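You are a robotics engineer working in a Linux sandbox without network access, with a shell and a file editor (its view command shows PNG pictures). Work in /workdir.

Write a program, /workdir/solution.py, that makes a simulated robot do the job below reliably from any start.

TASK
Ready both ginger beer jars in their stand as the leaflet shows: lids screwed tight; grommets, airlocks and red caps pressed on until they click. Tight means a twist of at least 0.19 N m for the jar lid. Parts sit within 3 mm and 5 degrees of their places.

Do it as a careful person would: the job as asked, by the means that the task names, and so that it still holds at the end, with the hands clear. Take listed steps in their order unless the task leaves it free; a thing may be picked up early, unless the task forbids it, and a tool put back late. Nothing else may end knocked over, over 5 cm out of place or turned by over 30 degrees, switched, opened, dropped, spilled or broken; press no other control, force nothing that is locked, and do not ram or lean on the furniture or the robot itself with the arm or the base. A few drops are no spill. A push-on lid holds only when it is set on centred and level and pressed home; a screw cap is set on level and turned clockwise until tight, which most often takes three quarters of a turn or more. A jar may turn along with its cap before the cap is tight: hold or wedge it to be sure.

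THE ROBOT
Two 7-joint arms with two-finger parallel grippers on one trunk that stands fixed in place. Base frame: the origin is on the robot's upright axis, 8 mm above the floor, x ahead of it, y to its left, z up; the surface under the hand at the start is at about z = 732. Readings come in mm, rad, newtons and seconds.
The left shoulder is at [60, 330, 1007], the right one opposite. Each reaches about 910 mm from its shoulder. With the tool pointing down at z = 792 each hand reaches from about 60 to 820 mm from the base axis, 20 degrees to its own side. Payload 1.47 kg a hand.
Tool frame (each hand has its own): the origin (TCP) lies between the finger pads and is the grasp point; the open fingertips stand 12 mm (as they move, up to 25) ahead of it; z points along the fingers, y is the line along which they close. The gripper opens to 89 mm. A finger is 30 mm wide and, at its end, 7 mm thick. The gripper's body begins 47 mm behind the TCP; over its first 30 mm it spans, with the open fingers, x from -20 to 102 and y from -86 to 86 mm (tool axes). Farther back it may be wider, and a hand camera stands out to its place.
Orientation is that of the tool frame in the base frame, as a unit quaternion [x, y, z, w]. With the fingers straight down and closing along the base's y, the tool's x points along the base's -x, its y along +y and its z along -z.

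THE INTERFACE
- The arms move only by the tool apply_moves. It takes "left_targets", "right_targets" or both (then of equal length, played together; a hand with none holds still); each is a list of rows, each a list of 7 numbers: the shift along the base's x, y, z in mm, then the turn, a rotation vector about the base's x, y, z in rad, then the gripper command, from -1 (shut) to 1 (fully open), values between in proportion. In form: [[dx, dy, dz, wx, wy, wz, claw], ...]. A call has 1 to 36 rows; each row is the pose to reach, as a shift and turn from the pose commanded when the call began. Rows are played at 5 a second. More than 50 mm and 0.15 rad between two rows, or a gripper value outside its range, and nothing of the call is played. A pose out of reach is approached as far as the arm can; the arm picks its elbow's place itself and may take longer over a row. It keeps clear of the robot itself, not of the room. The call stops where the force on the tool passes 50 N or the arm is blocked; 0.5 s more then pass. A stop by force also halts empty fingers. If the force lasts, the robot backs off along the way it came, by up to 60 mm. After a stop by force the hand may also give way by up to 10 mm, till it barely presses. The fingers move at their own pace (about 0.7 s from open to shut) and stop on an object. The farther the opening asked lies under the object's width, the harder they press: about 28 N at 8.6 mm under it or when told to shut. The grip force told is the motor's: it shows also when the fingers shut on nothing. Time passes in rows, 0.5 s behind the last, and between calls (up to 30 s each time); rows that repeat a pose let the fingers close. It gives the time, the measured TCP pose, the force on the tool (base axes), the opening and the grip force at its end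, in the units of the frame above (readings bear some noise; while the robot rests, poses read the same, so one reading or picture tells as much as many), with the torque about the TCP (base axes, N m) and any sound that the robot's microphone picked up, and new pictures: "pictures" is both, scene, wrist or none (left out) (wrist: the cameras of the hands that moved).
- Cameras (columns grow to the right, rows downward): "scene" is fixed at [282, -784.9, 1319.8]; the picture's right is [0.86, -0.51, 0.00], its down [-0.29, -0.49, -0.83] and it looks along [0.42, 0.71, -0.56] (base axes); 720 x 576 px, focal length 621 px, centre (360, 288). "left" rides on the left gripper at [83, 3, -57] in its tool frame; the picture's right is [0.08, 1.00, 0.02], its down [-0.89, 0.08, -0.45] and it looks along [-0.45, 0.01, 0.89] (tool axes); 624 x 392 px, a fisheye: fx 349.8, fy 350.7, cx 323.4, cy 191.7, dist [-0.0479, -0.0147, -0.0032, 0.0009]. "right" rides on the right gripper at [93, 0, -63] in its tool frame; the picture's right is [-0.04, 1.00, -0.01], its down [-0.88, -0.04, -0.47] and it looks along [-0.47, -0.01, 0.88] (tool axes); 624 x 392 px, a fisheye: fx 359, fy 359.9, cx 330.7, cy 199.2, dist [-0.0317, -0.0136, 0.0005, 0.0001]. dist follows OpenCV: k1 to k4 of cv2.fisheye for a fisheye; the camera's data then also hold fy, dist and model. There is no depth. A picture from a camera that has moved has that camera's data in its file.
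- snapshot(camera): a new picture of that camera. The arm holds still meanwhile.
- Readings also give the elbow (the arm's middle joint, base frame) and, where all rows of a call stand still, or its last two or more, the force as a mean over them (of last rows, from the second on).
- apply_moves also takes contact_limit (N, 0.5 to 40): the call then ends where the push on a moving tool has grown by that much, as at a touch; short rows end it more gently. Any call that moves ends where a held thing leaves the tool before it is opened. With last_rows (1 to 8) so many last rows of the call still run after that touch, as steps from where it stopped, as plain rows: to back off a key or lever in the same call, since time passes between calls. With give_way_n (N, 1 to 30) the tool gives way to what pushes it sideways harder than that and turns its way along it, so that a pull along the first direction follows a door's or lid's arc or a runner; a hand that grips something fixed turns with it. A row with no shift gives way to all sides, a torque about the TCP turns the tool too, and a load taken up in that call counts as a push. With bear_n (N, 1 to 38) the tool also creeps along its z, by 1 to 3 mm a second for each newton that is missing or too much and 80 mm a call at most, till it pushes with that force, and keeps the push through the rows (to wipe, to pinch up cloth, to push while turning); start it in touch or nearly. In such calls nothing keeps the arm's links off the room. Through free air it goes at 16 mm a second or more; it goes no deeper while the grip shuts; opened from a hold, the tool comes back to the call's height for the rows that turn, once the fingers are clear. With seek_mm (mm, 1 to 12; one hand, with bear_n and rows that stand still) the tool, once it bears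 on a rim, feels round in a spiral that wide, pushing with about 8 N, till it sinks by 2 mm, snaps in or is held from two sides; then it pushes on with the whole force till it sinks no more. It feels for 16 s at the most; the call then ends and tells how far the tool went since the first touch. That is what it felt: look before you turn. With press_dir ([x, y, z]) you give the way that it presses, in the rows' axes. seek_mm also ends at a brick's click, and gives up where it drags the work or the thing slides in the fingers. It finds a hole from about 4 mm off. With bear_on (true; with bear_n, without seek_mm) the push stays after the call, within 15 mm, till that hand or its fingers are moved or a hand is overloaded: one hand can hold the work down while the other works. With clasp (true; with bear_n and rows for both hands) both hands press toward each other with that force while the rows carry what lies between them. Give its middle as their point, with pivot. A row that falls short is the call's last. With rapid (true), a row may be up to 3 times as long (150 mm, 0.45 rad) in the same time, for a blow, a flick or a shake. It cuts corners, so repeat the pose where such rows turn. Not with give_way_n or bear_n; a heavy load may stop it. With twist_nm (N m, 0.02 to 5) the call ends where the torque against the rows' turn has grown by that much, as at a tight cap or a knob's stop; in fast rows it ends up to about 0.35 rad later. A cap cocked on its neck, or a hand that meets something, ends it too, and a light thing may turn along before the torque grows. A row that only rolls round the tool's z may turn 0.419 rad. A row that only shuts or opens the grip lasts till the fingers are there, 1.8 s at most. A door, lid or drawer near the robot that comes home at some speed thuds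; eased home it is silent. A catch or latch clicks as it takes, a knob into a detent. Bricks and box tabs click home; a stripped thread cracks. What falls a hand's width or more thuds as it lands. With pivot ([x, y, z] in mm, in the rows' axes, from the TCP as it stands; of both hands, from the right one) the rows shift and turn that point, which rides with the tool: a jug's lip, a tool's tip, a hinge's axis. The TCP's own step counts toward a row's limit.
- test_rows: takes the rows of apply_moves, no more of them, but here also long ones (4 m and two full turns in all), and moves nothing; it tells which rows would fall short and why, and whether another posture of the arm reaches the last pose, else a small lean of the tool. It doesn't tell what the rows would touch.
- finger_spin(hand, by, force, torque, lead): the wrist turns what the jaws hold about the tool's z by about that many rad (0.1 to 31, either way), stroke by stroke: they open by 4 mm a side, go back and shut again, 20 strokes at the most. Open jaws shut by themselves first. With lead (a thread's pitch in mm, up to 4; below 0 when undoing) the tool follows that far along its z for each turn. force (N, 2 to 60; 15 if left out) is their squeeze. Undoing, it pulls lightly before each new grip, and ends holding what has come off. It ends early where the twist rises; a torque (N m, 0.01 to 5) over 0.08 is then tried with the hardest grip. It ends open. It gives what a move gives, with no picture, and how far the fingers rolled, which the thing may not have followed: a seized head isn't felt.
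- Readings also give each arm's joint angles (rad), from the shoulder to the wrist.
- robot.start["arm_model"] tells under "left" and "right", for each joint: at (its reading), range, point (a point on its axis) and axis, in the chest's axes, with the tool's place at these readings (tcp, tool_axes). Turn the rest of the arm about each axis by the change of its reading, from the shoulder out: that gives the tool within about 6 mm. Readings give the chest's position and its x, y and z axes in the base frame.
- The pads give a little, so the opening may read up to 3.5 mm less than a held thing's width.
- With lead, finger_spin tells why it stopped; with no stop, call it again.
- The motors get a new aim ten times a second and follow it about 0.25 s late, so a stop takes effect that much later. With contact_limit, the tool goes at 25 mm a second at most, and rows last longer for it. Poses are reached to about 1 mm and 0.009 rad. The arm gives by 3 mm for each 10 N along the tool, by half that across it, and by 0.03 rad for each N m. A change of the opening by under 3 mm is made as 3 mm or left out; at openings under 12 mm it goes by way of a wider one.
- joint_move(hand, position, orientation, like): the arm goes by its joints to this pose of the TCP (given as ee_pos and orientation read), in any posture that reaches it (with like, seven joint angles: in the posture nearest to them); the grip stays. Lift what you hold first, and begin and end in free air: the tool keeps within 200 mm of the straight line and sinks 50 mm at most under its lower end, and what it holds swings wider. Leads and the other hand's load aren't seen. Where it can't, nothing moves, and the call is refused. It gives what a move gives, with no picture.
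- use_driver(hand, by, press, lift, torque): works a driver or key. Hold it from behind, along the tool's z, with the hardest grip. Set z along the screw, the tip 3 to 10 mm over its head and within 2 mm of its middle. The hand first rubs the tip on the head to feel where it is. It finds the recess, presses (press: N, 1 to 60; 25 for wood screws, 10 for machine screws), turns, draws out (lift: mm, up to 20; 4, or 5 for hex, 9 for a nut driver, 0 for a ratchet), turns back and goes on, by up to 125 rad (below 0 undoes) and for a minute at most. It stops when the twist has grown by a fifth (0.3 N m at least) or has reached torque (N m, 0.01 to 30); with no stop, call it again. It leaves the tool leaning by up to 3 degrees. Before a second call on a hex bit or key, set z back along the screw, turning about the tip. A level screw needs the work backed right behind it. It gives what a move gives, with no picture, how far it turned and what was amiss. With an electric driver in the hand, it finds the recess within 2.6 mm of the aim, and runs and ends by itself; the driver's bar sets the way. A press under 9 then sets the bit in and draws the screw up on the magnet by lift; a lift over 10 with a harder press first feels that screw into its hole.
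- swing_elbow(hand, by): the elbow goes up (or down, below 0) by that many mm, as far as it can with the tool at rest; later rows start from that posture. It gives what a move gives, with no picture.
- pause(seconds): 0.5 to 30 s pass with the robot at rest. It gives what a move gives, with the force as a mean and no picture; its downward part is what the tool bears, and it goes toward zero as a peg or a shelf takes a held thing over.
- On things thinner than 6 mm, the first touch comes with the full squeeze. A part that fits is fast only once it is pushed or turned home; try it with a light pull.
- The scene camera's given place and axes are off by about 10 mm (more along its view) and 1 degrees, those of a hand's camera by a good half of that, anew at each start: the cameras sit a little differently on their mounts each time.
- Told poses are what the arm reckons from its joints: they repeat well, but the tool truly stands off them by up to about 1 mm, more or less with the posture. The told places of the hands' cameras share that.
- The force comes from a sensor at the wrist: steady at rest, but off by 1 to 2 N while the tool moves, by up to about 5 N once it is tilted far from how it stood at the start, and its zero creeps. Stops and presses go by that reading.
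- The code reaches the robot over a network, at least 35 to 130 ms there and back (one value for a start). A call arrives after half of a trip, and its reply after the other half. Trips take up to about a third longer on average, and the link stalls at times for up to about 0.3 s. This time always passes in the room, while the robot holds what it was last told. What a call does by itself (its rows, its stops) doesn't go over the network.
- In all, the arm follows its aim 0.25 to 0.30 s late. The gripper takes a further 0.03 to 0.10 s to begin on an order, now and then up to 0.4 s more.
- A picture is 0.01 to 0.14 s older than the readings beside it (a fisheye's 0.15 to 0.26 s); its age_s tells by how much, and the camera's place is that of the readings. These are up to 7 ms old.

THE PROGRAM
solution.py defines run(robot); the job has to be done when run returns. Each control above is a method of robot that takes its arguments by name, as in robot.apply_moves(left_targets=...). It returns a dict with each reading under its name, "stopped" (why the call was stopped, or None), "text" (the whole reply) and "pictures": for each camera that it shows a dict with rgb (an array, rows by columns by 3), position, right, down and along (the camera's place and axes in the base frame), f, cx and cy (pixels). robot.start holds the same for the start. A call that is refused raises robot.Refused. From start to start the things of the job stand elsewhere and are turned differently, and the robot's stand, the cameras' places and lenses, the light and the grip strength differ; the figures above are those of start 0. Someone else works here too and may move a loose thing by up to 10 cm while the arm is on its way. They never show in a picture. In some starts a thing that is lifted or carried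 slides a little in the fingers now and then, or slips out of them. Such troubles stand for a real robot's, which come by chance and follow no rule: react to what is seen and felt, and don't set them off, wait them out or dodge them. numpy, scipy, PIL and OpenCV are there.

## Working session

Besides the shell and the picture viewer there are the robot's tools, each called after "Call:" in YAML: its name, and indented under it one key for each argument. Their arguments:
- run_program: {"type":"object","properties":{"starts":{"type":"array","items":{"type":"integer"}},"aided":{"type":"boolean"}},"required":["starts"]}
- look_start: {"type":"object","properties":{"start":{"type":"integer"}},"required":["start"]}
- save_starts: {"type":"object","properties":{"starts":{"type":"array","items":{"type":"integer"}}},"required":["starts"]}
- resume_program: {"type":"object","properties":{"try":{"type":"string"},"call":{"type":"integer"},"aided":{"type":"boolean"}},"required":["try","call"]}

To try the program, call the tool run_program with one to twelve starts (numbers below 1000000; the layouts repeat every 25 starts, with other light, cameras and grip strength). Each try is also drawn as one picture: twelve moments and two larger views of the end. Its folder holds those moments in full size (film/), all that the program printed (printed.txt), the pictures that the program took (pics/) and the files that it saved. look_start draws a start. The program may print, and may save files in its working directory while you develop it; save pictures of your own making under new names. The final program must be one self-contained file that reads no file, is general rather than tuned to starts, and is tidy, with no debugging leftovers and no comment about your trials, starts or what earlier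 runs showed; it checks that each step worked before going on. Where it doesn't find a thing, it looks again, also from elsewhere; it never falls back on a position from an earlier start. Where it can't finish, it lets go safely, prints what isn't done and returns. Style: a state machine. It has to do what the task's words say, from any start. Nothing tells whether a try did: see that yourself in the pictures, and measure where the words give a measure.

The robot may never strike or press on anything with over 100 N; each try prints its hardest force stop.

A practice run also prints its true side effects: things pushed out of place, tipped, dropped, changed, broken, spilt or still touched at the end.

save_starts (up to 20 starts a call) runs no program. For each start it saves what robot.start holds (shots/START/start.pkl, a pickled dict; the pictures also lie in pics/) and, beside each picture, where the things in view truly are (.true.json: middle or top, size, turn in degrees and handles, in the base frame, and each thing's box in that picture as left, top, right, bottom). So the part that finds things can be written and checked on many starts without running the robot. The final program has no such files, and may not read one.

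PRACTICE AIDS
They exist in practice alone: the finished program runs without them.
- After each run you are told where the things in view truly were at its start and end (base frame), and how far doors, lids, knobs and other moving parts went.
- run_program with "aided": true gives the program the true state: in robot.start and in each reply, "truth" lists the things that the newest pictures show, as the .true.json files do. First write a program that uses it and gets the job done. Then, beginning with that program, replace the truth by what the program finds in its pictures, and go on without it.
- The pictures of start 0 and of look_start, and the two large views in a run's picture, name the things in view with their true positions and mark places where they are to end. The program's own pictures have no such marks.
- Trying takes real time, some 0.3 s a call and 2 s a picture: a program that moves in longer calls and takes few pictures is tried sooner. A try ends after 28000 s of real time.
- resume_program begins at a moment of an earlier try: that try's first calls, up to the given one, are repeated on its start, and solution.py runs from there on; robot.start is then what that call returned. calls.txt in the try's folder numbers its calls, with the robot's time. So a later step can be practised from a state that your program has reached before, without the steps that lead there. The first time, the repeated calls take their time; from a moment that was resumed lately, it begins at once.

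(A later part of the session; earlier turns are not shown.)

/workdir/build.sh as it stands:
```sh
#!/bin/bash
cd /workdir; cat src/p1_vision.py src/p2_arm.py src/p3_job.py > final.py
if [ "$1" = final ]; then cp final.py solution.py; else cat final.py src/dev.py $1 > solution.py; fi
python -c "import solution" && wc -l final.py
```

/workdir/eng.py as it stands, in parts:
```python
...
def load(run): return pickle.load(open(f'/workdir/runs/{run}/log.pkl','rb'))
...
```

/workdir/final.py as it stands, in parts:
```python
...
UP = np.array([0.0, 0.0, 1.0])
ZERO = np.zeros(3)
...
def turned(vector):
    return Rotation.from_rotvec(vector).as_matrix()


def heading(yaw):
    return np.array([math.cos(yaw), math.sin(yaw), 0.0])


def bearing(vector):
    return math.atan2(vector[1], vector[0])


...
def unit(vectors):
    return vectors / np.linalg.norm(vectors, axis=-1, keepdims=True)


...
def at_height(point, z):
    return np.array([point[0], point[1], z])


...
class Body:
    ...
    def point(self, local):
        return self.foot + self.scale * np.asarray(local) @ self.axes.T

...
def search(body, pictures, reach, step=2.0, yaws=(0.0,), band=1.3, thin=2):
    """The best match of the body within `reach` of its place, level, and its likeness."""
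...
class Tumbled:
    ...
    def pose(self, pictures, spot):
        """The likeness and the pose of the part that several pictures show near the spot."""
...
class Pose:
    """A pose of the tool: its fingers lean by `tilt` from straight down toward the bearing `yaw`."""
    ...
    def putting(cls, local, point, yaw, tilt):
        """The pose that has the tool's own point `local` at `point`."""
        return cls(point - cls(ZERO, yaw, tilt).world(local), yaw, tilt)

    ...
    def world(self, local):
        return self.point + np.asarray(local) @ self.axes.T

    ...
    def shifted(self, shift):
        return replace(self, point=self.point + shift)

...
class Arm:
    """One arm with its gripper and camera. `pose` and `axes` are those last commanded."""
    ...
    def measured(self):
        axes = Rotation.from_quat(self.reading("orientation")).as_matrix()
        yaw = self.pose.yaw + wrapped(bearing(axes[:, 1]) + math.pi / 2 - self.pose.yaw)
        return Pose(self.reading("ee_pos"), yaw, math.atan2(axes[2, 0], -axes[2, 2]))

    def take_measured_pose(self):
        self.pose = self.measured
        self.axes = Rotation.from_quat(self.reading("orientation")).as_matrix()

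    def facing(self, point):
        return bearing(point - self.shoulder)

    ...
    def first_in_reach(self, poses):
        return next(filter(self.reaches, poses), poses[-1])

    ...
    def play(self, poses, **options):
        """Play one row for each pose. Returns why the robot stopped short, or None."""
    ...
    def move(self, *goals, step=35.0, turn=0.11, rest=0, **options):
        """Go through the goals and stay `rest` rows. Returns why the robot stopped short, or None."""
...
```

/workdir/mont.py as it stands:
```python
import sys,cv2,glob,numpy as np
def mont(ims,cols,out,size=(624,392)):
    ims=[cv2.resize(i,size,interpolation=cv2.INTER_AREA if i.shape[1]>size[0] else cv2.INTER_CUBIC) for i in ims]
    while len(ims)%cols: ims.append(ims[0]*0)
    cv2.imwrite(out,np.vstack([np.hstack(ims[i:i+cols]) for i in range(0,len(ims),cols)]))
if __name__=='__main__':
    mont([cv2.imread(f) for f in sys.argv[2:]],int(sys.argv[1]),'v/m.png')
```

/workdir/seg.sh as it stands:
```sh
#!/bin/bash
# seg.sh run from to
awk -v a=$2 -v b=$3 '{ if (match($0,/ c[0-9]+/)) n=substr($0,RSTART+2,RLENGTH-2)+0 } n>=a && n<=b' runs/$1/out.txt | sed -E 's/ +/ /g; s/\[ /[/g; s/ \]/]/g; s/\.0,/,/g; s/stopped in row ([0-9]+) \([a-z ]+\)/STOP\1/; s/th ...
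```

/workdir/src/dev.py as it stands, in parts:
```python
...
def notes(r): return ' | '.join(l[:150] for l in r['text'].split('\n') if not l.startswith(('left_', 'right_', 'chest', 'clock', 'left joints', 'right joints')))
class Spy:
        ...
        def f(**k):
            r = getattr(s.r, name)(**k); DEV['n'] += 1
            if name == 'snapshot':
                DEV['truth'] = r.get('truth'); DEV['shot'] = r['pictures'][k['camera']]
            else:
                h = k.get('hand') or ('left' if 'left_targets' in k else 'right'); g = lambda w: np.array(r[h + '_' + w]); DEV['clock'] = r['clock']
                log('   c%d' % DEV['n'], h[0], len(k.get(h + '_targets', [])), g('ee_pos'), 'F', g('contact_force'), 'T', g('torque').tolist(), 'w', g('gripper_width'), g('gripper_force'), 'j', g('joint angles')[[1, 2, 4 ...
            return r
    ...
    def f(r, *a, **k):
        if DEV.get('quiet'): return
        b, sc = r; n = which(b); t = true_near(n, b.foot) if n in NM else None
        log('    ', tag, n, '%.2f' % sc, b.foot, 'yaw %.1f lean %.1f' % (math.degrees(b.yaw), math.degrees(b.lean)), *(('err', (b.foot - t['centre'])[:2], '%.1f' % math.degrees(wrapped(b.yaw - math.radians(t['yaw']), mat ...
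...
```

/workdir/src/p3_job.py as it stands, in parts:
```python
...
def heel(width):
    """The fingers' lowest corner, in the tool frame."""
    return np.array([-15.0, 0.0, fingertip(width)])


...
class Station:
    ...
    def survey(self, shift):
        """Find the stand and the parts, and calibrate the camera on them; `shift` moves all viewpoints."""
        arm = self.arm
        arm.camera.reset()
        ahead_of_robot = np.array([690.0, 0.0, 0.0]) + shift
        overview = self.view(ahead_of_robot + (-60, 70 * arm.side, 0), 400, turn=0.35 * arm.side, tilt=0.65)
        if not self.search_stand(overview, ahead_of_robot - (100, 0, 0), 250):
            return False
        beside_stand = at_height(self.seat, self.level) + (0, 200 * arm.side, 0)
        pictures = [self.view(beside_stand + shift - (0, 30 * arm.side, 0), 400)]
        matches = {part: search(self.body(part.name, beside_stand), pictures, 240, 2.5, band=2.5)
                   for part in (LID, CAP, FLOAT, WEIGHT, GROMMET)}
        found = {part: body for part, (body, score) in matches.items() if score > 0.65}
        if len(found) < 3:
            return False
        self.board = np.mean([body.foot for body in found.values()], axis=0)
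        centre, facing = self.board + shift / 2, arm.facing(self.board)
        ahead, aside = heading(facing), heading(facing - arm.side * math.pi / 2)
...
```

Call:
save_starts:
  starts: [104,129,154,179,204,229,109,134,159,184]

```text
shots/104: start.pkl, pics/000_scene.true.json, pics/000_right.true.json, pics/000_left.true.json
shots/129: start.pkl, pics/000_scene.true.json, pics/000_right.true.json, pics/000_left.true.json
shots/154: start.pkl, pics/000_scene.true.json, pics/000_right.true.json, pics/000_left.true.json
shots/179: start.pkl, pics/000_scene.true.json, pics/000_right.true.json, pics/000_left.true.json
shots/204: start.pkl, pics/000_scene.true.json, pics/000_right.true.json, pics/000_left.true.json
shots/229: start.pkl, pics/000_scene.true.json, pics/000_right.true.json, pics/000_left.true.json
shots/109: start.pkl, pics/000_scene.true.json, pics/000_right.true.json, pics/000_left.true.json
shots/134: start.pkl, pics/000_scene.true.json, pics/000_right.true.json, pics/000_left.true.json
shots/159: start.pkl, pics/000_scene.true.json, pics/000_right.true.json, pics/000_left.true.json
shots/184: start.pkl, pics/000_scene.true.json, pics/000_right.true.json, pics/000_left.true.json
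```

```bash
cd /workdir && python -c "
import pickle
for s in (104,129,154,179,204,229,109,134,159,184):
    d=pickle.load(open(f'shots/{s}/start.pkl','rb'));print(s,[d['left_'+k] for k in('ee_pos','joint angles','elbow')])"; cat fk.py; head -4 runs/018_start104/calls.txt; ./seg.sh 018_start104 412 446 | grep -v "search\|refine" | cut -c1-110 | awk 'NR<8||NR>18'; grep -n "STATE right airlock" runs/018_start110/out.txt | grep -E "press|tick"
```

```text
104 [[509.5, 369.5, 1027.1], [1.616, -0.826, -1.237, 1.913, -0.768, 1.569, -2.621], [119.0, 531.0, 1217.9]]
129 [[492.2, 328.7, 1070.2], [1.634, -0.77, -1.134, 1.868, -0.684, 1.641, -2.562], [119.0, 514.1, 1233.0]]
154 [[459.6, 271.8, 1033.5], [1.583, -0.75, -1.065, 2.07, -0.639, 1.51, -2.436], [108.1, 510.0, 1239.0]]
179 [[429.7, 256.6, 1006.9], [1.267, -0.578, -0.876, 2.241, -0.449, 1.321, -2.545], [59.0, 468.1, 1271.1]]
204 [[466.5, 349.1, 1041.9], [-1.286, -0.536, 0.991, 2.061, 0.447, 1.41, 2.7], [66.8, 198.0, 1274.1]]
229 [[459.7, 271.4, 1011.4], [1.566, -0.742, -1.091, 2.128, -0.648, 1.443, -2.438], [106.0, 510.0, 1239.1]]
109 [[383.7, 258.4, 1092.8], [1.244, -0.716, -0.682, 2.117, -0.426, 1.613, -2.466], [40.0, 492.9, 1254.8]]
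134 [[401.0, 231.2, 1068.1], [0.759, -0.459, -0.375, 2.157, -0.164, 1.417, -2.697], [10.9, 403.1, 1291.0]]
159 [[383.5, 259.2, 1093.0], [1.374, -0.789, -0.735, 2.108, -0.501, 1.663, -2.386], [59.1, 513.9, 1241.0]]
184 [[408.2, 218.6, 1047.7], [1.58, -0.773, -0.901, 2.15, -0.579, 1.541, -2.278], [102.9, 511.1, 1240.0]]
from off import *
S=pickle.load(open('/workdir/shots/0/start.pkl','rb'))
def fk(h,q):
    m=S['arm_model'][h]; p=np.array(m['tcp']); R=np.array(m['tool_axes']).T
    for i in range(6,-1,-1):
        T=turned(np.array(m['axis'][i])*(q[i]-m['at'][i])); c=np.array(m['point'][i]); p=c+T@(p-c); R=T@R
    return p+S['chest position'],R
def ik(h,pose,q0,w3=100):
    def f(q):
        p,R=fk(h,q); return np.r_[p-pose.point,300*Rotation.from_matrix(R@pose.axes.T).as_rotvec(),w3*q[2]]
    r=least_squares(f,q0); return r.x,r.cost
if __name__=='__main__':
    for h,s in (('left',1),('right',-1)):
        print(ik(h,Pose(np.array([390,330*s,1022.]),0,.2),[0,-.5,0,2.2,0,1.2,0])[0].round(2).tolist())
1 1.3 s joint_move
2 7.5 s apply_moves
3 9.0 s joint_move
4 12.6 s joint_move
 c412 r 12 [756.8 59.1 928.7] F [-0.4 0.6 -0.1] w 29.5 27.5 
 c413 r 2 [756.6 59.6 951.] F [-0.5 0.4 0.] w 29.5 28.1 
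STATE right airlock carry c413 t620
 c414 r 5 [713.4 35.3 949.1] F [-0.3 0.7 0.] w 29.5 28.0 
 pic 67 c415 [717, 37, 910.0] y-76 t0 [878, 943.0]
HELD right airlock err [-0.1 -0.1 -0.7] tt 0
STATE right airlock set c415 t622
 c427 r 13 [756.5 59.3 922.8] F [-0.1 0.1 1.] w 29.5 27.7 | STOP13: touch
SETZ airlock -1.4
 c428 r 1 [756.6 59.2 922.8] F [-0.3 0.4 0.8] w 29.5 27.9 
 c429 r 2 [756.3 59.5 922.5] F [-0.5 0.7 0.1] w 40.7 0.0 
STATE right airlock check c429 t646
 c430 r 5 [756.1 59.7 958.6] F [-0.4 0.3 -0.1] w 40.7 0.1 
 c431 r 5 [729.9 45.1 973.5] F [-0.1 0.6 0.] w 87.5 0.0 
 pic 68 c432 [760, 61, 884.0] y-76 t0 [852, 917.0]
STATE right airlock press c432 t650
 c433 r 8 [761.7 63.2 953.8] F [-0.1 0.6 0.2] w 22.7 0.0 
 c434 r 10 [761.7 63.2 945.9] F [-0.3 0.6 0.8] w 22.7 0.8 | STOP9: touch
 c435 r 1 [761.1 62.6 945.8] F [0.2 0.9 2.8] w 22.7 0.2 
 c436 r 1 [761.5 62.9 945.5] F [-0.2 0.5 5.1] w 22.3 0.2 
 c437 r 1 [761.1 62.8 945.4] F [-0.1 0.6 7.1] w 22.3 0.1 
 c438 r 1 [761. 62.9 945.3] F [0.1 0.7 8.6] w 22.3 0.0 
 c439 r 1 [761.5 63.4 944.9] F [-0.6 0.9 10.5] w 22.7 0.1 
 c440 r 1 [760.8 63.5 944.8] F [-0.1 1. 12.4] w 22.7 0.2 
 c441 r 1 [760.9 63.5 944.7] F [-0.4 1.1 14.5] w 22.7 0.7 
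 c442 r 1 [760.4 63.4 944.6] F [-0.2 1.2 16.3] w 22.7 0.7 
 c443 r 1 [761.2 63.4 944.5] F [-1. 1.3 17.7] w 23.0 1.0 
 c444 r 1 [760.2 63. 944.5] F [-0.5 1.9 20.5] w 23.8 1.9 
 c445 r 1 [760.9 63.2 944.2] F [-1.1 1.9 22.2] w 23.8 2.4 
 c446 r 1 [758.7 67.1 940.9] F [-2.8 5. 21.1] w 22.3 7.2 
666:STATE right airlock press c395 t614
728:STATE right airlock press c436 t671
745:STATE right airlock tick_off c452 t691
```

```bash
cd /workdir && ./seg.sh 018_start104 446 452 | cut -c1-140; ./seg.sh 018_start110 408 418 | cut -c1-140; ./seg.sh 018_start110 449 452 | cut -c1-140; cat > c8.py <<'EOF'
import glob,re,numpy as np,collections,sys
R=collections.defaultdict(list)
for r in sorted(glob.glob('runs/'+sys.argv[1]+'_*')):
    st=None
    for l in open(r+'/out.txt'):
        if l.startswith('STATE'):
            if st and F: R[st[2]].append('%d%s%s'%(max(F),'B' if blocked else '','' if snap else '!')+('(%s k%.1f)'%(r[5:].replace('_start','s'),F[min(len(F)-1,7)]/6/2.5) if blocked or not snap else ''))
            w=l.split(); st=w if len(w)==6 and w[3]=='press' else None; F=[]; blocked=snap=0
        elif st and l.startswith('   c'):
            F.append(float(re.search(r'F \[([^]]*)\]',l)[1].split()[2])); blocked|='blocked' in l; snap|='snap' in l
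for k,v in R.items(): print(k,' '.join(sorted(v,key=lambda s:int(re.match(r'\d+',s)[0]))))
EOF
python c8.py '01[4578]'
```

```text
 c446 r 1 [758.7 67.1 940.9] F [-2.8 5. 21.1] w 22.3 7.2 
 c447 r 1 [758.7 65.7 940.3] F [-3.2 5.3 22.9] w 22.0 9.7 
 c448 r 1 [760.2 65.3 938.4] F [-3.6 5.8 23.4] w 28.8 7.2 heard: snap | 
 c449 r 9 [759.9 63.5 944.6] F [-1.3 1.3 2.6] w 22.0 0.1 | STOP6: the held thing left the tool
 c450 r 4 [762.9 62. 959.9] F [-0.2 0.7 0.] w 22.0 0.0 
STATE right airlock tick_off c450 t672
STATE right airlock choose c450 t672
 c451 r 1 [762.5 61.8 959.6] F [-0.1 0.3 -0.3] w 22.0 0.1 
 c452 r 16 [390.8 -330. 1020.3] F [-0.1 0.6 0.] w 22.0 0.1 
STATE left airlock find c452 t677
 c408 r 1 [693.6 50.2 943.6] F [-1.7 4.1 22.5] w 21.5 4.6 
 c409 r 1 [694.6 49.8 943.1] F [-2.1 4.2 24.] w 24.8 5.7 
 c410 r 1 [695. 49.4 942.7] F [-2.1 5.9 25.4] w 25.5 3.9 
 c411 r 1 [695.2 49.9 941.3] F [-2.6 4.9 28.2] w 29.2 13.1 
 c412 r 9 [695.6 47.1 948.2] F [0.5 0. -0.1] w 23.5 0.0 STOP7: the held thing left the tool
 c413 r 4 [695.4 47.8 962.8] F [0.4 0.1 0.3] w 23.5 0.0 
STATE right airlock find c413 t637
 c414 r 4 [642.3 15.9 960.7] F [0.8 0.1 -0.1] w 88.5 0.0 
 pic 57 c415 [688, 44, 888.0] y51 t0 [855, 920.0]
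 search airlock 0.71 [688.4 43.5 853.4] yaw 0.0 lean 0.0 err [0.4 -0.5] 
 search airlock 0.72 [687.4 43.5 853.4] yaw 0.0 lean 0.0 err [-0.6 -0.5] 
 refine airlock 0.83 [687.9 44.1 853.4] yaw -0.0 lean 0.0 err [-0.1 0.1] 
STATE right airlock grasp c415 t639
 c416 r 5 [685. 42.5 968.2] F [0.6 0.1 0.] w 42.0 0.1 
 c417 r 3 [685. 42.4 968.4] F [0.6 0.1 0.] w 42.0 0.1 
 pic 58 c418 [688, 44, 888.0] y51 t0 [855, 920.0]
 search airlock 0.80 [687.9 44.1 853.4] yaw -0.0 lean 0.0 err [-0.1 0.1] 
 search airlock 0.83 [686.9 43.1 853.4] yaw -0.0 lean 0.0 err [-1.1 -0.9] 
 refine airlock 0.81 [687.2 43.3 853.4] yaw 0.0 lean 0.0 err [-0.8 -0.7] 
 c449 r 1 [693.6 48.1 945.7] F [0.4 0.2 24.5] w 21.5 1.7 
 c450 r 1 [694. 47.3 945.6] F [0.3 0.8 26.3] w 22.0 2.0 
 c451 r 1 [693.8 47.5 944.5] F [0. 1.1 28.4] w 21.5 1.8 heard: snap
 c452 r 9 [695.6 47.9 961.9] F [0.7 0.1 -0.3] w 23.2 0.1 
STATE right airlock tick_off c452 t691
STATE right airlock choose c452 t691
grommet 10 11 11 12 12 13 13 13 13 14 14 14 15 15 15 15 16 16 16 16 17 17 17 17 18 18 18 19 19 19 19 19 20 20 20 20 20 21 21 21 21 22 22 22 23 23 23 23 24 25 26 26 27 27 27 28 28 28 28 28 29 31
airlock 11!(014s19 k0.6) 14!(014s19 k0.7) 16 16 16 16 17 17 17 18 18 18 18 18 19 19 19 19 20 20 20 20 20 21 21 21 21 21 21 22 22 22 22 23 23 23 23 23 23 24 24 24 24 25 25 25 25 26 26 26 26 26 26B!(018s104 k0.9) 26 27 27B(017s3 k0.8) 28 28 28 28!(018s110 k0.9) 28 29 29 30 30 30
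cap 11 11 12 13 13 13 13 13 14 14 14 14 14 14 14 14 15 15 15 15 16 17 17 17 17 18 18 18 18 18 19 19 19 20 20 20 20 20 20 20 20 20 20 20 21 21 21 21 22 22 22 22 23 24 24 24 24 25 26
```

```bash
cd /workdir && cat > xp.py <<'EOF'

def run(robot):
    OUT.append(open('out.txt', 'w', buffering=1))
    st = dict(robot.start); st['pictures'] = robot.snapshot(camera='right')['pictures']
    R = Spy(robot); R.start = st
    arm = Arm(R, 'right'); arm.pose = Pose(ZERO, 0., 0.); arm.take_measured_pose()
    top = np.array([760.3, 60.6, 917.])
    def touch_pose(w, off=ZERO): return arm.first_in_reach([Pose.putting(heel(w), top + off, arm.facing(top), t) for t in np.arange(.16, .81, .04)])
    for w in (13, 16.5, 20, 23.5, 27, 30.5, 15, 18.5, 22, 25.5, 29):
        arm.opening = w; t = touch_pose(w)
        arm.move(t.shifted(6 * UP), step=15, rest=4)
        f0 = arm.force; s = arm.move(t.shifted(-6 * UP), step=.7, contact_limit=1.5)
        print('w', w, arm.width, 'tilt %.2f' % t.tilt, 'heel', arm.measured.world(heel(arm.width)) - top, arm.force - f0, bool(s))
        arm.move(t.shifted(6 * UP), step=15, rest=1)
EOF
./build.sh xp.py
```

```text
1581 final.py
```

Call:
resume_program:
  try: "018_start104"
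  call: 380
  aided: true

```text
start 104: the program ran to its end; ended at 652 s after 34 calls; force stops 0; side effects: the hand isn't clear of gb lock1; picture: runs/020_start104/film.png
truly, at the start (base frame, mm): jar stand middle [751.0, 109.0, 751.0], turned -79.0 degrees; starter jar middle [759.0, 311.0, 795.0], turned -119.0 degrees; glass weight middle [664.0, 318.0, 753.0], turned -26.0 degrees; airlock float middle [660.0, 377.0, 757.0], turned 99.0 degrees; starter jar middle [789.0, -69.0, 795.0], turned 87.0 degrees; glass weight middle [701.0, -100.0, 753.0], turned -88.0 degrees; airlock float middle [720.0, -145.0, 757.0], turned -22.0 degrees; jar lid middle [593.0, 308.0, 751.0], turned 102.0 degrees; grommet middle [587.0, 402.0, 750.0], turned -141.0 degrees; airlock middle [741.0, 406.0, 775.0], turned 140.0 degrees; dust cap middle [694.0, 408.0, 749.0], turned 5.0 degrees; jar lid middle [615.0, -121.0, 751.0], turned -11.0 degrees; grommet middle [638.0, -174.0, 750.0], turned -75.0 degrees; airlock middle [806.0, -131.0, 775.0], turned -91.0 degrees; dust cap middle [758.0, -187.0, 749.0], turned 75.0 degrees; parts board middle [727.0, -149.0, 744.0], turned -70.0 degrees
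truly, at the end (base frame, mm): jar stand middle [751.0, 109.0, 751.0], turned -79.0 degrees; starter jar middle [742.0, 158.0, 799.0], turned -172.0 degrees; glass weight middle [741.0, 159.0, 836.0], turned -43.0 degrees; airlock float middle [660.0, 377.0, 757.0], turned 99.0 degrees; starter jar middle [760.0, 60.0, 799.0], turned 98.0 degrees; glass weight middle [759.0, 60.0, 836.0], turned -78.0 degrees; airlock float middle [720.0, -145.0, 757.0], turned -22.0 degrees; jar lid middle [742.0, 158.0, 847.0], turned 2.0 degrees; grommet middle [742.0, 158.0, 856.0], turned 142.0 degrees; airlock middle [741.0, 406.0, 775.0], turned 140.0 degrees; dust cap middle [694.0, 408.0, 749.0], turned 5.0 degrees; jar lid middle [760.0, 60.0, 847.0], turned -78.0 degrees; grommet middle [760.0, 60.0, 857.0], turned -38.0 degrees; airlock middle [760.0, 60.0, 884.0], turned -74.0 degrees; dust cap middle [758.0, -187.0, 749.0], turned 75.0 degrees; leaflet middle [988.0, 197.0, 864.0], turned -89.0 degrees
w 13 11.9 tilt 0.48 heel [-0.  -0.2 -1.1] [-0.1  0.   0.4] True
w 16.5 15.8 tilt 0.48 heel [ 0.2  0.5 -1.6] [ 0.  -0.3  0.9] True
w 20 20.2 tilt 0.48 heel [-0.2  0.1 -2. ] [0.1 0.  1. ] True
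w 23.5 24.5 tilt 0.48 heel [-0.2 -0.  -2.5] [ 0.  -0.6  1.2] True
w 27 27.7 tilt 0.48 heel [ 0.4 -0.4 -2.5] [ 0.2 -0.1  0.4] True
w 30.5 31.3 tilt 0.48 heel [ 0.1  0.5 -2.8] [ 0.2 -0.3  0.5] True
w 15 14.8 tilt 0.48 heel [-0.3  0.1 -1. ] [ 0.  -0.1  0. ] True
w 18.5 18.4 tilt 0.48 heel [ 0.1 -0.3 -0.3] [0.  0.  0.6] True
w 22 22.3 tilt 0.48 heel [-0.4  0.3 -0.2] [-0.1  0.1  0.3] True
w 25.5 25.2 tilt 0.48 heel [ 0.2 -0.2 -0.1] [0.2 0.  0.7] True
w 29 29.5 tilt 0.48 heel [ 0.4  0.1 -2.2] [-0.2 -0.2  0.1] True
```

```bash
cd /workdir && cat > c9.py <<'EOF'
from off import *
import re
rows=[]
for r in sorted(glob.glob('runs/'+sys.argv[1]+'_*')):
    st=None
    for l in open(r+'/out.txt'):
        if l.startswith('  pic'):
            m=re.search(r'\[([^]]*)\] y\S+ t(\d+)',l); T=m and np.array(m[1].split(','),float); tt=m and int(m[2])
        if l.startswith('STATE'):
            if st and T is not None and len(S)>4:
                R=turned(bearing(T-(60,330 if st[1]=='left' else -330,0))*UP); P=np.array([(p-T)@R for p,_,_ in S]); F=np.array([f@R for _,f,_ in S]); W=np.array([w for *_,w in S]); F-=F[0]; k=F[:,2].argmax()
                rows.append((abs(P[1:k+1,1]-P[1,1]).max(),'%s %s t%d aim %s maxdrift %s F %s w %.1f>%.1f'%(r[5:].replace('_start','s'),st[1][0],tt,P[1,:2],np.abs(P[1:k+1]-P[1]).max(0),F[k],W[1],W[k])))
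                if len(sys.argv)>2 and r.endswith(sys.argv[2]) and st[1]=='right' and not shown: shown=1; print(np.c_[P-[0,0,P[1,2]],F,W].T)
            w=l.split(); st=w if len(w)==6 and w[3]=='press' and w[2]=='airlock' else None; S=[]
        elif st and l.startswith('   c'):
            v=re.findall(r'\[([^]]*)\]',l); S.append((np.array(v[0].split(),float),np.array(v[1].split(),float),float(re.search(r' w (\S+)',l)[1])))
        if l.startswith('CAL'): shown=0
print(len(rows))
for _,s in sorted(rows)[::-1][:12]: print(s)
EOF
python c9.py '01[578]' 110
```

```text
[[ 7.2  8.2  7.4  7.4  7.8  7.7  7.5  7.7  7.   7.9  8.   7.3  7.1  7.8  7.9  8.3  7.3  7.4]
 [-0.3 -0.6 -0.2 -0.5 -0.4 -0.6 -0.5 -0.5 -0.4 -0.2 -0.3  3.8  3.   2.1  1.6  1.9 -0.7 -0. ]
 [ 7.9  0.  -0.1 -0.3 -0.4 -0.5 -0.5 -0.6 -0.7 -0.6 -0.7 -2.3 -4.  -4.5 -4.9 -6.3  0.6 15.2]
 [ 0.   0.   0.6  0.5 -0.1 -0.1  0.1 -0.2  0.4 -0.4 -0.5  0.7  0.3 -0.   0.9 -0.1  0.1  0.1]
 [ 0.   0.  -0.4  0.2  0.1  0.5  0.2  0.1  0.   0.1  0.4  6.2  4.6  4.9  6.3  5.7 -0.1  0.1]
 [ 0.   1.   2.5  5.4  7.2  9.7 11.7 13.6 16.7 18.7 21.2 20.7 22.4 23.9 25.3 28.1 -0.2  0.2]
 [22.8 22.8 22.8 22.8 22.8 22.8 22.8 23.2 23.2 23.2 23.5 19.2 21.5 24.8 25.5 29.2 23.5 23.5]]
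45
018s108 r t0 aim [ 7.4 -0.3] maxdrift [1.  6.  4.7] F [ 1.8 -6.4 27.9] w 25.3>23.5
018s106 l t0 aim [10.9 -1.4] maxdrift [1.1 5.9 5.1] F [ 1.8  7.4 29.9] w 23.7>26.0
017s5 l t0 aim [9.6 0.5] maxdrift [1.  5.6 5.2] F [ 2.4 -1.3 25.5] w 22.4>21.1
018s112 l t0 aim [ 8.6 -0.7] maxdrift [0.9 5.6 5.7] F [ 2.1  6.  25.8] w 24.8>26.4
015s34 l t0 aim [10.4  1. ] maxdrift [0.9 5.3 3.5] F [-3.1 -6.9 31.1] w 23.7>25.2
018s106 r t0 aim [11.   0.4] maxdrift [0.9 5.3 4.2] F [-1.5  7.4 30.7] w 23.7>24.7
018s102 l t0 aim [10.7 -0.4] maxdrift [0.9 5.2 4.5] F [ 1.3  6.1 23.6] w 23.1>25.6
015s19 r t0 aim [10.4  1.4] maxdrift [0.8 4.9 3.8] F [-1.5 -4.  29. ] w 22.4>20.4
018s104 r t0 aim [2.6 1.1] maxdrift [1.4 4.9 7.5] F [-0.5  6.2 23.2] w 22.7>28.8
015s12 r t0 aim [10.   1.4] maxdrift [0.6 4.7 4.7] F [ 3.  -1.8 24. ] w 24.8>23.2
018s110 r t0 aim [ 8.2 -0.6] maxdrift [1.2 4.4 6.3] F [-0.1  5.7 28.1] w 22.8>29.2
017s8 l t0 aim [10.8 -0.8] maxdrift [0.9 4.  3.1] F [ 0.1  3.9 27. ] w 24.4>23.7
```

```bash
cd /workdir && cat > xp.py <<'EOF'

def run(robot):
    OUT.append(open('out.txt', 'w', buffering=1))
    st = dict(robot.start); st['pictures'] = robot.snapshot(camera='right')['pictures']
    R = Spy(robot); R.start = st
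    arm = Arm(R, 'right'); arm.pose = Pose(ZERO, 0., 0.); arm.take_measured_pose()
    top = np.array([760.3, 60.6, 917.]); left = heading(arm.facing(top) + math.pi / 2)
    def touch_pose(w, off=ZERO): return arm.first_in_reach([Pose.putting(heel(w), top + off, arm.facing(top), t) for t in np.arange(.16, .81, .04)])
    def begin(w, off):
        arm.opening = w; t = touch_pose(w, off * left)
        arm.move(t.shifted(6 * UP), step=15, rest=4); f0 = arm.force; arm.move(t.shifted(-6 * UP), step=1.5, contact_limit=3); return t, f0, arm.measured.point
    for off in (0, 1.3, -1.3):
        for w in (17, 26, 14, 22.5):
            t, free, start = begin(w, off); lean = -0.3 * heading(t.yaw); out = []
            for k in range(14):
                force = arm.force - free
                if force[2] > 23.5: break
                arm.move(arm.pose.shifted((5 if force[2] < 15 else 2.5) * (lean - UP) + .7 * at_height(start - arm.measured.point + .4 * force, 0)))
                out.append('%.0f:%.1f' % ((arm.force - free)[2], (arm.measured.point - start) @ left))
            print('off', off, 'w', w, arm.width, 'z %.1f %.1f' % (start[2] - t.point[2], arm.measured.point[2] - start[2]), 'Fy %.1f' % ((arm.force - free) @ left), *out[-3:], 'clicks', arm.clicks)
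            arm.move(replace(t, point=start), t.shifted(8 * UP), step=6)
    t, free, start = begin(17, 0); d = unit(-0.3 * heading(t.yaw) - UP)
    for n in (12, 24, 32, 38):
        s = arm.play([arm.pose] * 10, bear_n=n, press_dir=d.tolist(), bear_on=True)
        print('bear', n, arm.force - free, arm.measured.point - start, s, notes(arm.reply)); arm.take_measured_pose()
    arm.move(t.shifted(20 * UP), step=6)
EOF
./build.sh xp.py
```

```text
1581 final.py
```

Call:
resume_program:
  try: "018_start104"
  call: 380
  aided: true

```text
start 104: the program ran to its end; ended at 773 s after 157 calls; force stops 0; side effects: none; picture: runs/021_start104/film.png
truly, at the start (base frame, mm): jar stand middle [751.0, 109.0, 751.0], turned -79.0 degrees; starter jar middle [759.0, 311.0, 795.0], turned -119.0 degrees; glass weight middle [664.0, 318.0, 753.0], turned -26.0 degrees; airlock float middle [660.0, 377.0, 757.0], turned 99.0 degrees; starter jar middle [789.0, -69.0, 795.0], turned 87.0 degrees; glass weight middle [701.0, -100.0, 753.0], turned -88.0 degrees; airlock float middle [720.0, -145.0, 757.0], turned -22.0 degrees; jar lid middle [593.0, 308.0, 751.0], turned 102.0 degrees; grommet middle [587.0, 402.0, 750.0], turned -141.0 degrees; airlock middle [741.0, 406.0, 775.0], turned 140.0 degrees; dust cap middle [694.0, 408.0, 749.0], turned 5.0 degrees; jar lid middle [615.0, -121.0, 751.0], turned -11.0 degrees; grommet middle [638.0, -174.0, 750.0], turned -75.0 degrees; airlock middle [806.0, -131.0, 775.0], turned -91.0 degrees; dust cap middle [758.0, -187.0, 749.0], turned 75.0 degrees; parts board middle [727.0, -149.0, 744.0], turned -70.0 degrees
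truly, at the end (base frame, mm): jar stand middle [751.0, 109.0, 751.0], turned -79.0 degrees; starter jar middle [742.0, 158.0, 799.0], turned -172.0 degrees; glass weight middle [741.0, 159.0, 836.0], turned -43.0 degrees; airlock float middle [660.0, 377.0, 757.0], turned 99.0 degrees; starter jar middle [760.0, 60.0, 799.0], turned 101.0 degrees; glass weight middle [760.0, 59.0, 836.0], turned -76.0 degrees; airlock float middle [720.0, -145.0, 757.0], turned -22.0 degrees; jar lid middle [742.0, 158.0, 847.0], turned 2.0 degrees; grommet middle [742.0, 158.0, 856.0], turned 142.0 degrees; airlock middle [741.0, 406.0, 775.0], turned 140.0 degrees; dust cap middle [694.0, 408.0, 749.0], turned 5.0 degrees; jar lid middle [760.0, 60.0, 847.0], turned -76.0 degrees; grommet middle [760.0, 60.0, 857.0], turned -38.0 degrees; airlock middle [760.0, 60.0, 883.0], turned -83.0 degrees; dust cap middle [758.0, -187.0, 749.0], turned 75.0 degrees; leaflet middle [988.0, 197.0, 864.0], turned -89.0 degrees
off 0 w 17 17.6 z -0.2 -4.0 Fy 3.8 21:1.9 22:1.9 24:1.8 clicks 0
off 0 w 26 26.6 z -0.4 -1.1 Fy -0.2 22:0.0 23:0.0 25:0.4 clicks 0
off 0 w 14 11.2 z -0.5 -11.0 Fy -0.7 20:-1.0 23:0.4 24:-0.4 clicks 1
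off 0 w 22.5 23.8 z -1.4 -0.6 Fy 1.1 20:0.2 22:0.2 25:0.0 clicks 1
off 1.3 w 17 15.8 z -1.6 -9.8 Fy -0.8 17:-1.3 21:-1.2 24:-1.2 clicks 1
off 1.3 w 26 24.5 z -1.5 -0.8 Fy -0.9 20:-0.2 22:-0.1 24:-0.2 clicks 1
off 1.3 w 14 10.8 z -1.7 -9.0 Fy -1.8 20:-1.6 21:-1.2 24:-1.1 clicks 1
off 1.3 w 22.5 23.8 z -1.4 -0.7 Fy 0.4 20:0.2 22:0.2 25:0.2 clicks 1
off -1.3 w 17 16.9 z -1.4 -1.3 Fy -0.2 20:-0.2 21:-0.2 24:0.1 clicks 1
off -1.3 w 26 28.8 z -1.6 -13.7 Fy -1.4 20:-0.8 22:-0.7 24:-0.7 clicks 1
off -1.3 w 14 10.4 z -1.5 -9.8 Fy 1.1 22:0.4 23:0.5 26:0.4 clicks 1
off -1.3 w 22.5 23.0 z -1.2 -0.9 Fy -0.3 20:0.1 22:-0.2 24:-0.0 clicks 1
bear 12 [ 1.8  1.6 11.7] [-1.7 -0.7 -0.5] None stops so far: 1
bear 24 [ 3.4  2.6 23.6] [-4.  -1.6 -1.2] None stops so far: 1
bear 32 [0.8 1.  2.4] [-3.7 -2.1  0.1] stopped in row 10 (right hand): the arm was blocked (hand on something outside); the commanded pose is now the measured one stops so far: 2 | stopped in row 10 (right hand): the arm was blocked (hand on something outside); the commanded pose is now the measured one
bear 38 [0.9 1.  3.3] [-6.9 -3.5  0.2] stopped in row 10 (right hand): the arm was blocked (hand on something outside); the commanded pose is now the measured one stops so far: 3 | stopped in row 10 (right hand): the arm was blocked (hand on something outside); the commanded pose is now the measured one
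```

```bash
cd /workdir && python - <<'EOF'
s=open('xp.py').read(); s=s[:s.index('    for off in (0')]
s+='''    for D, n, back, opt in ((30, 1, 0, {}), (46, 2, 0, {}), (36, 1, 0, {}), (42, 1, 0, {}), (46, 2, 1, {}), (46, 2, 3, {}), (60, 12, 0, dict(contact_limit=28)), (60, 12, 0, dict(contact_limit=32)), (60, 12, 0, dict(contact_limit=36)), (60, 2, 0, dict(contact_limit=36)), (60, 2, 0, dict(contact_limit=40))):
        t, free, start = begin(24, 0); d = -0.3 * heading(t.yaw) - UP; p = arm.pose; c = arm.reply['clock']
        s = arm.play([p.shifted(D * d * (k + 1) / n) for k in range(n)] + ([p.shifted(D * d)] * back + [p] if back else []), **opt)
        print(D, n, back, opt, arm.force - free, arm.measured.point - start, arm.width, 'dt %.1f' % (arm.reply['clock'] - c), arm.clicks, (s or '')[:70])
        arm.move(replace(t, point=start), t.shifted(8 * UP), step=6)
    arm.move(t.shifted(20 * UP), step=6)
'''
open('xp.py','w').write(s)
EOF
./build.sh xp.py
```

```text
1581 final.py
```

Call:
resume_program:
  try: "018_start104"
  call: 380
  aided: true

```text
start 104: the program ran to its end; ended at 668 s after 46 calls; force stops 0; side effects: gb lock1 is still touched; picture: runs/022_start104/film.png
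truly, at the start (base frame, mm): jar stand middle [751.0, 109.0, 751.0], turned -79.0 degrees; starter jar middle [759.0, 311.0, 795.0], turned -119.0 degrees; glass weight middle [664.0, 318.0, 753.0], turned -26.0 degrees; airlock float middle [660.0, 377.0, 757.0], turned 99.0 degrees; starter jar middle [789.0, -69.0, 795.0], turned 87.0 degrees; glass weight middle [701.0, -100.0, 753.0], turned -88.0 degrees; airlock float middle [720.0, -145.0, 757.0], turned -22.0 degrees; jar lid middle [593.0, 308.0, 751.0], turned 102.0 degrees; grommet middle [587.0, 402.0, 750.0], turned -141.0 degrees; airlock middle [741.0, 406.0, 775.0], turned 140.0 degrees; dust cap middle [694.0, 408.0, 749.0], turned 5.0 degrees; jar lid middle [615.0, -121.0, 751.0], turned -11.0 degrees; grommet middle [638.0, -174.0, 750.0], turned -75.0 degrees; airlock middle [806.0, -131.0, 775.0], turned -91.0 degrees; dust cap middle [758.0, -187.0, 749.0], turned 75.0 degrees; parts board middle [727.0, -149.0, 744.0], turned -70.0 degrees
truly, at the end (base frame, mm): jar stand middle [751.0, 109.0, 751.0], turned -79.0 degrees; starter jar middle [742.0, 158.0, 799.0], turned -172.0 degrees; glass weight middle [741.0, 159.0, 836.0], turned -43.0 degrees; airlock float middle [660.0, 377.0, 757.0], turned 99.0 degrees; starter jar middle [760.0, 60.0, 825.0], turned 100.0 degrees; glass weight middle [761.0, 60.0, 861.0], turned -76.0 degrees; airlock float middle [720.0, -145.0, 757.0], turned -22.0 degrees; jar lid middle [742.0, 158.0, 847.0], turned 2.0 degrees; grommet middle [742.0, 158.0, 856.0], turned 142.0 degrees; airlock middle [741.0, 406.0, 775.0], turned 140.0 degrees; dust cap middle [694.0, 408.0, 749.0], turned 5.0 degrees; jar lid middle [761.0, 61.0, 873.0], turned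 -76.0 degrees; grommet middle [761.0, 61.0, 882.0], turned -38.0 degrees; airlock middle [762.0, 62.0, 909.0], turned -71.0 degrees; dust cap middle [758.0, -187.0, 749.0], turned 75.0 degrees; leaflet middle [988.0, 197.0, 864.0], turned -89.0 degrees
30 1 0 {} [ 0.5  0.5 23.2] [-4.7 -2.3 -1.4] 24.8 dt 0.8 0 
46 2 0 {} [1.5 0.8 3.3] [-2.  -7.2 -2.4] 20.5 dt 2.0 1 stopped in row 2 (right hand): the arm was blocked; the commanded pose
36 1 0 {} [0.8 0.  1.4] [-1.3 -5.9 -1.5] 24.5 dt 2.1 1 stopped in row 1 (right hand): the arm was blocked (hand on something 
42 1 0 {} [ 0.2 -0.1  0.6] [-3.  -3.3 -1.4] 19.1 dt 1.9 1 stopped in row 1 (right hand): the arm was blocked; the commanded pose
46 2 1 {} [0.2 0.7 0.9] [-0.4  0.4 -0.1] 24.1 dt 2.0 1 
46 2 3 {} [-0.4  0.2  1. ] [-0.3  0.3  0. ] 24.5 dt 2.3 1 
60 12 0 {'contact_limit': 28} [-0.7 -0.9  1.8] [-4.3 -1.8  0.2] 18.0 dt 2.4 1 stopped in row 9 (right hand): the force on the tool changed by as muc
60 12 0 {'contact_limit': 32} [0.3 1.1 3.2] [-3.7 -2.6  0.4] 22.0 dt 2.7 1 stopped in row 10 (right hand): the force on the tool changed by as mu
60 12 0 {'contact_limit': 36} [ 0.7 -1.2  1.9] [-3.  -3.2  0.5] 19.4 dt 2.8 1 stopped in row 11 (right hand): the force on the tool changed by as mu
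60 2 0 {'contact_limit': 36} [-0.5  1.2  2.8] [ -5.5  -4.2 -10.9] 22.3 dt 3.2 1 stopped in row 2 (right hand): the force on the tool changed by as muc
60 2 0 {'contact_limit': 40} [-0.2 -0.9 -0.4] [-4.8 -2.7 -2.9] 29.5 dt 3.1 1 stopped in row 2 (right hand): the force on the tool changed by as muc
```

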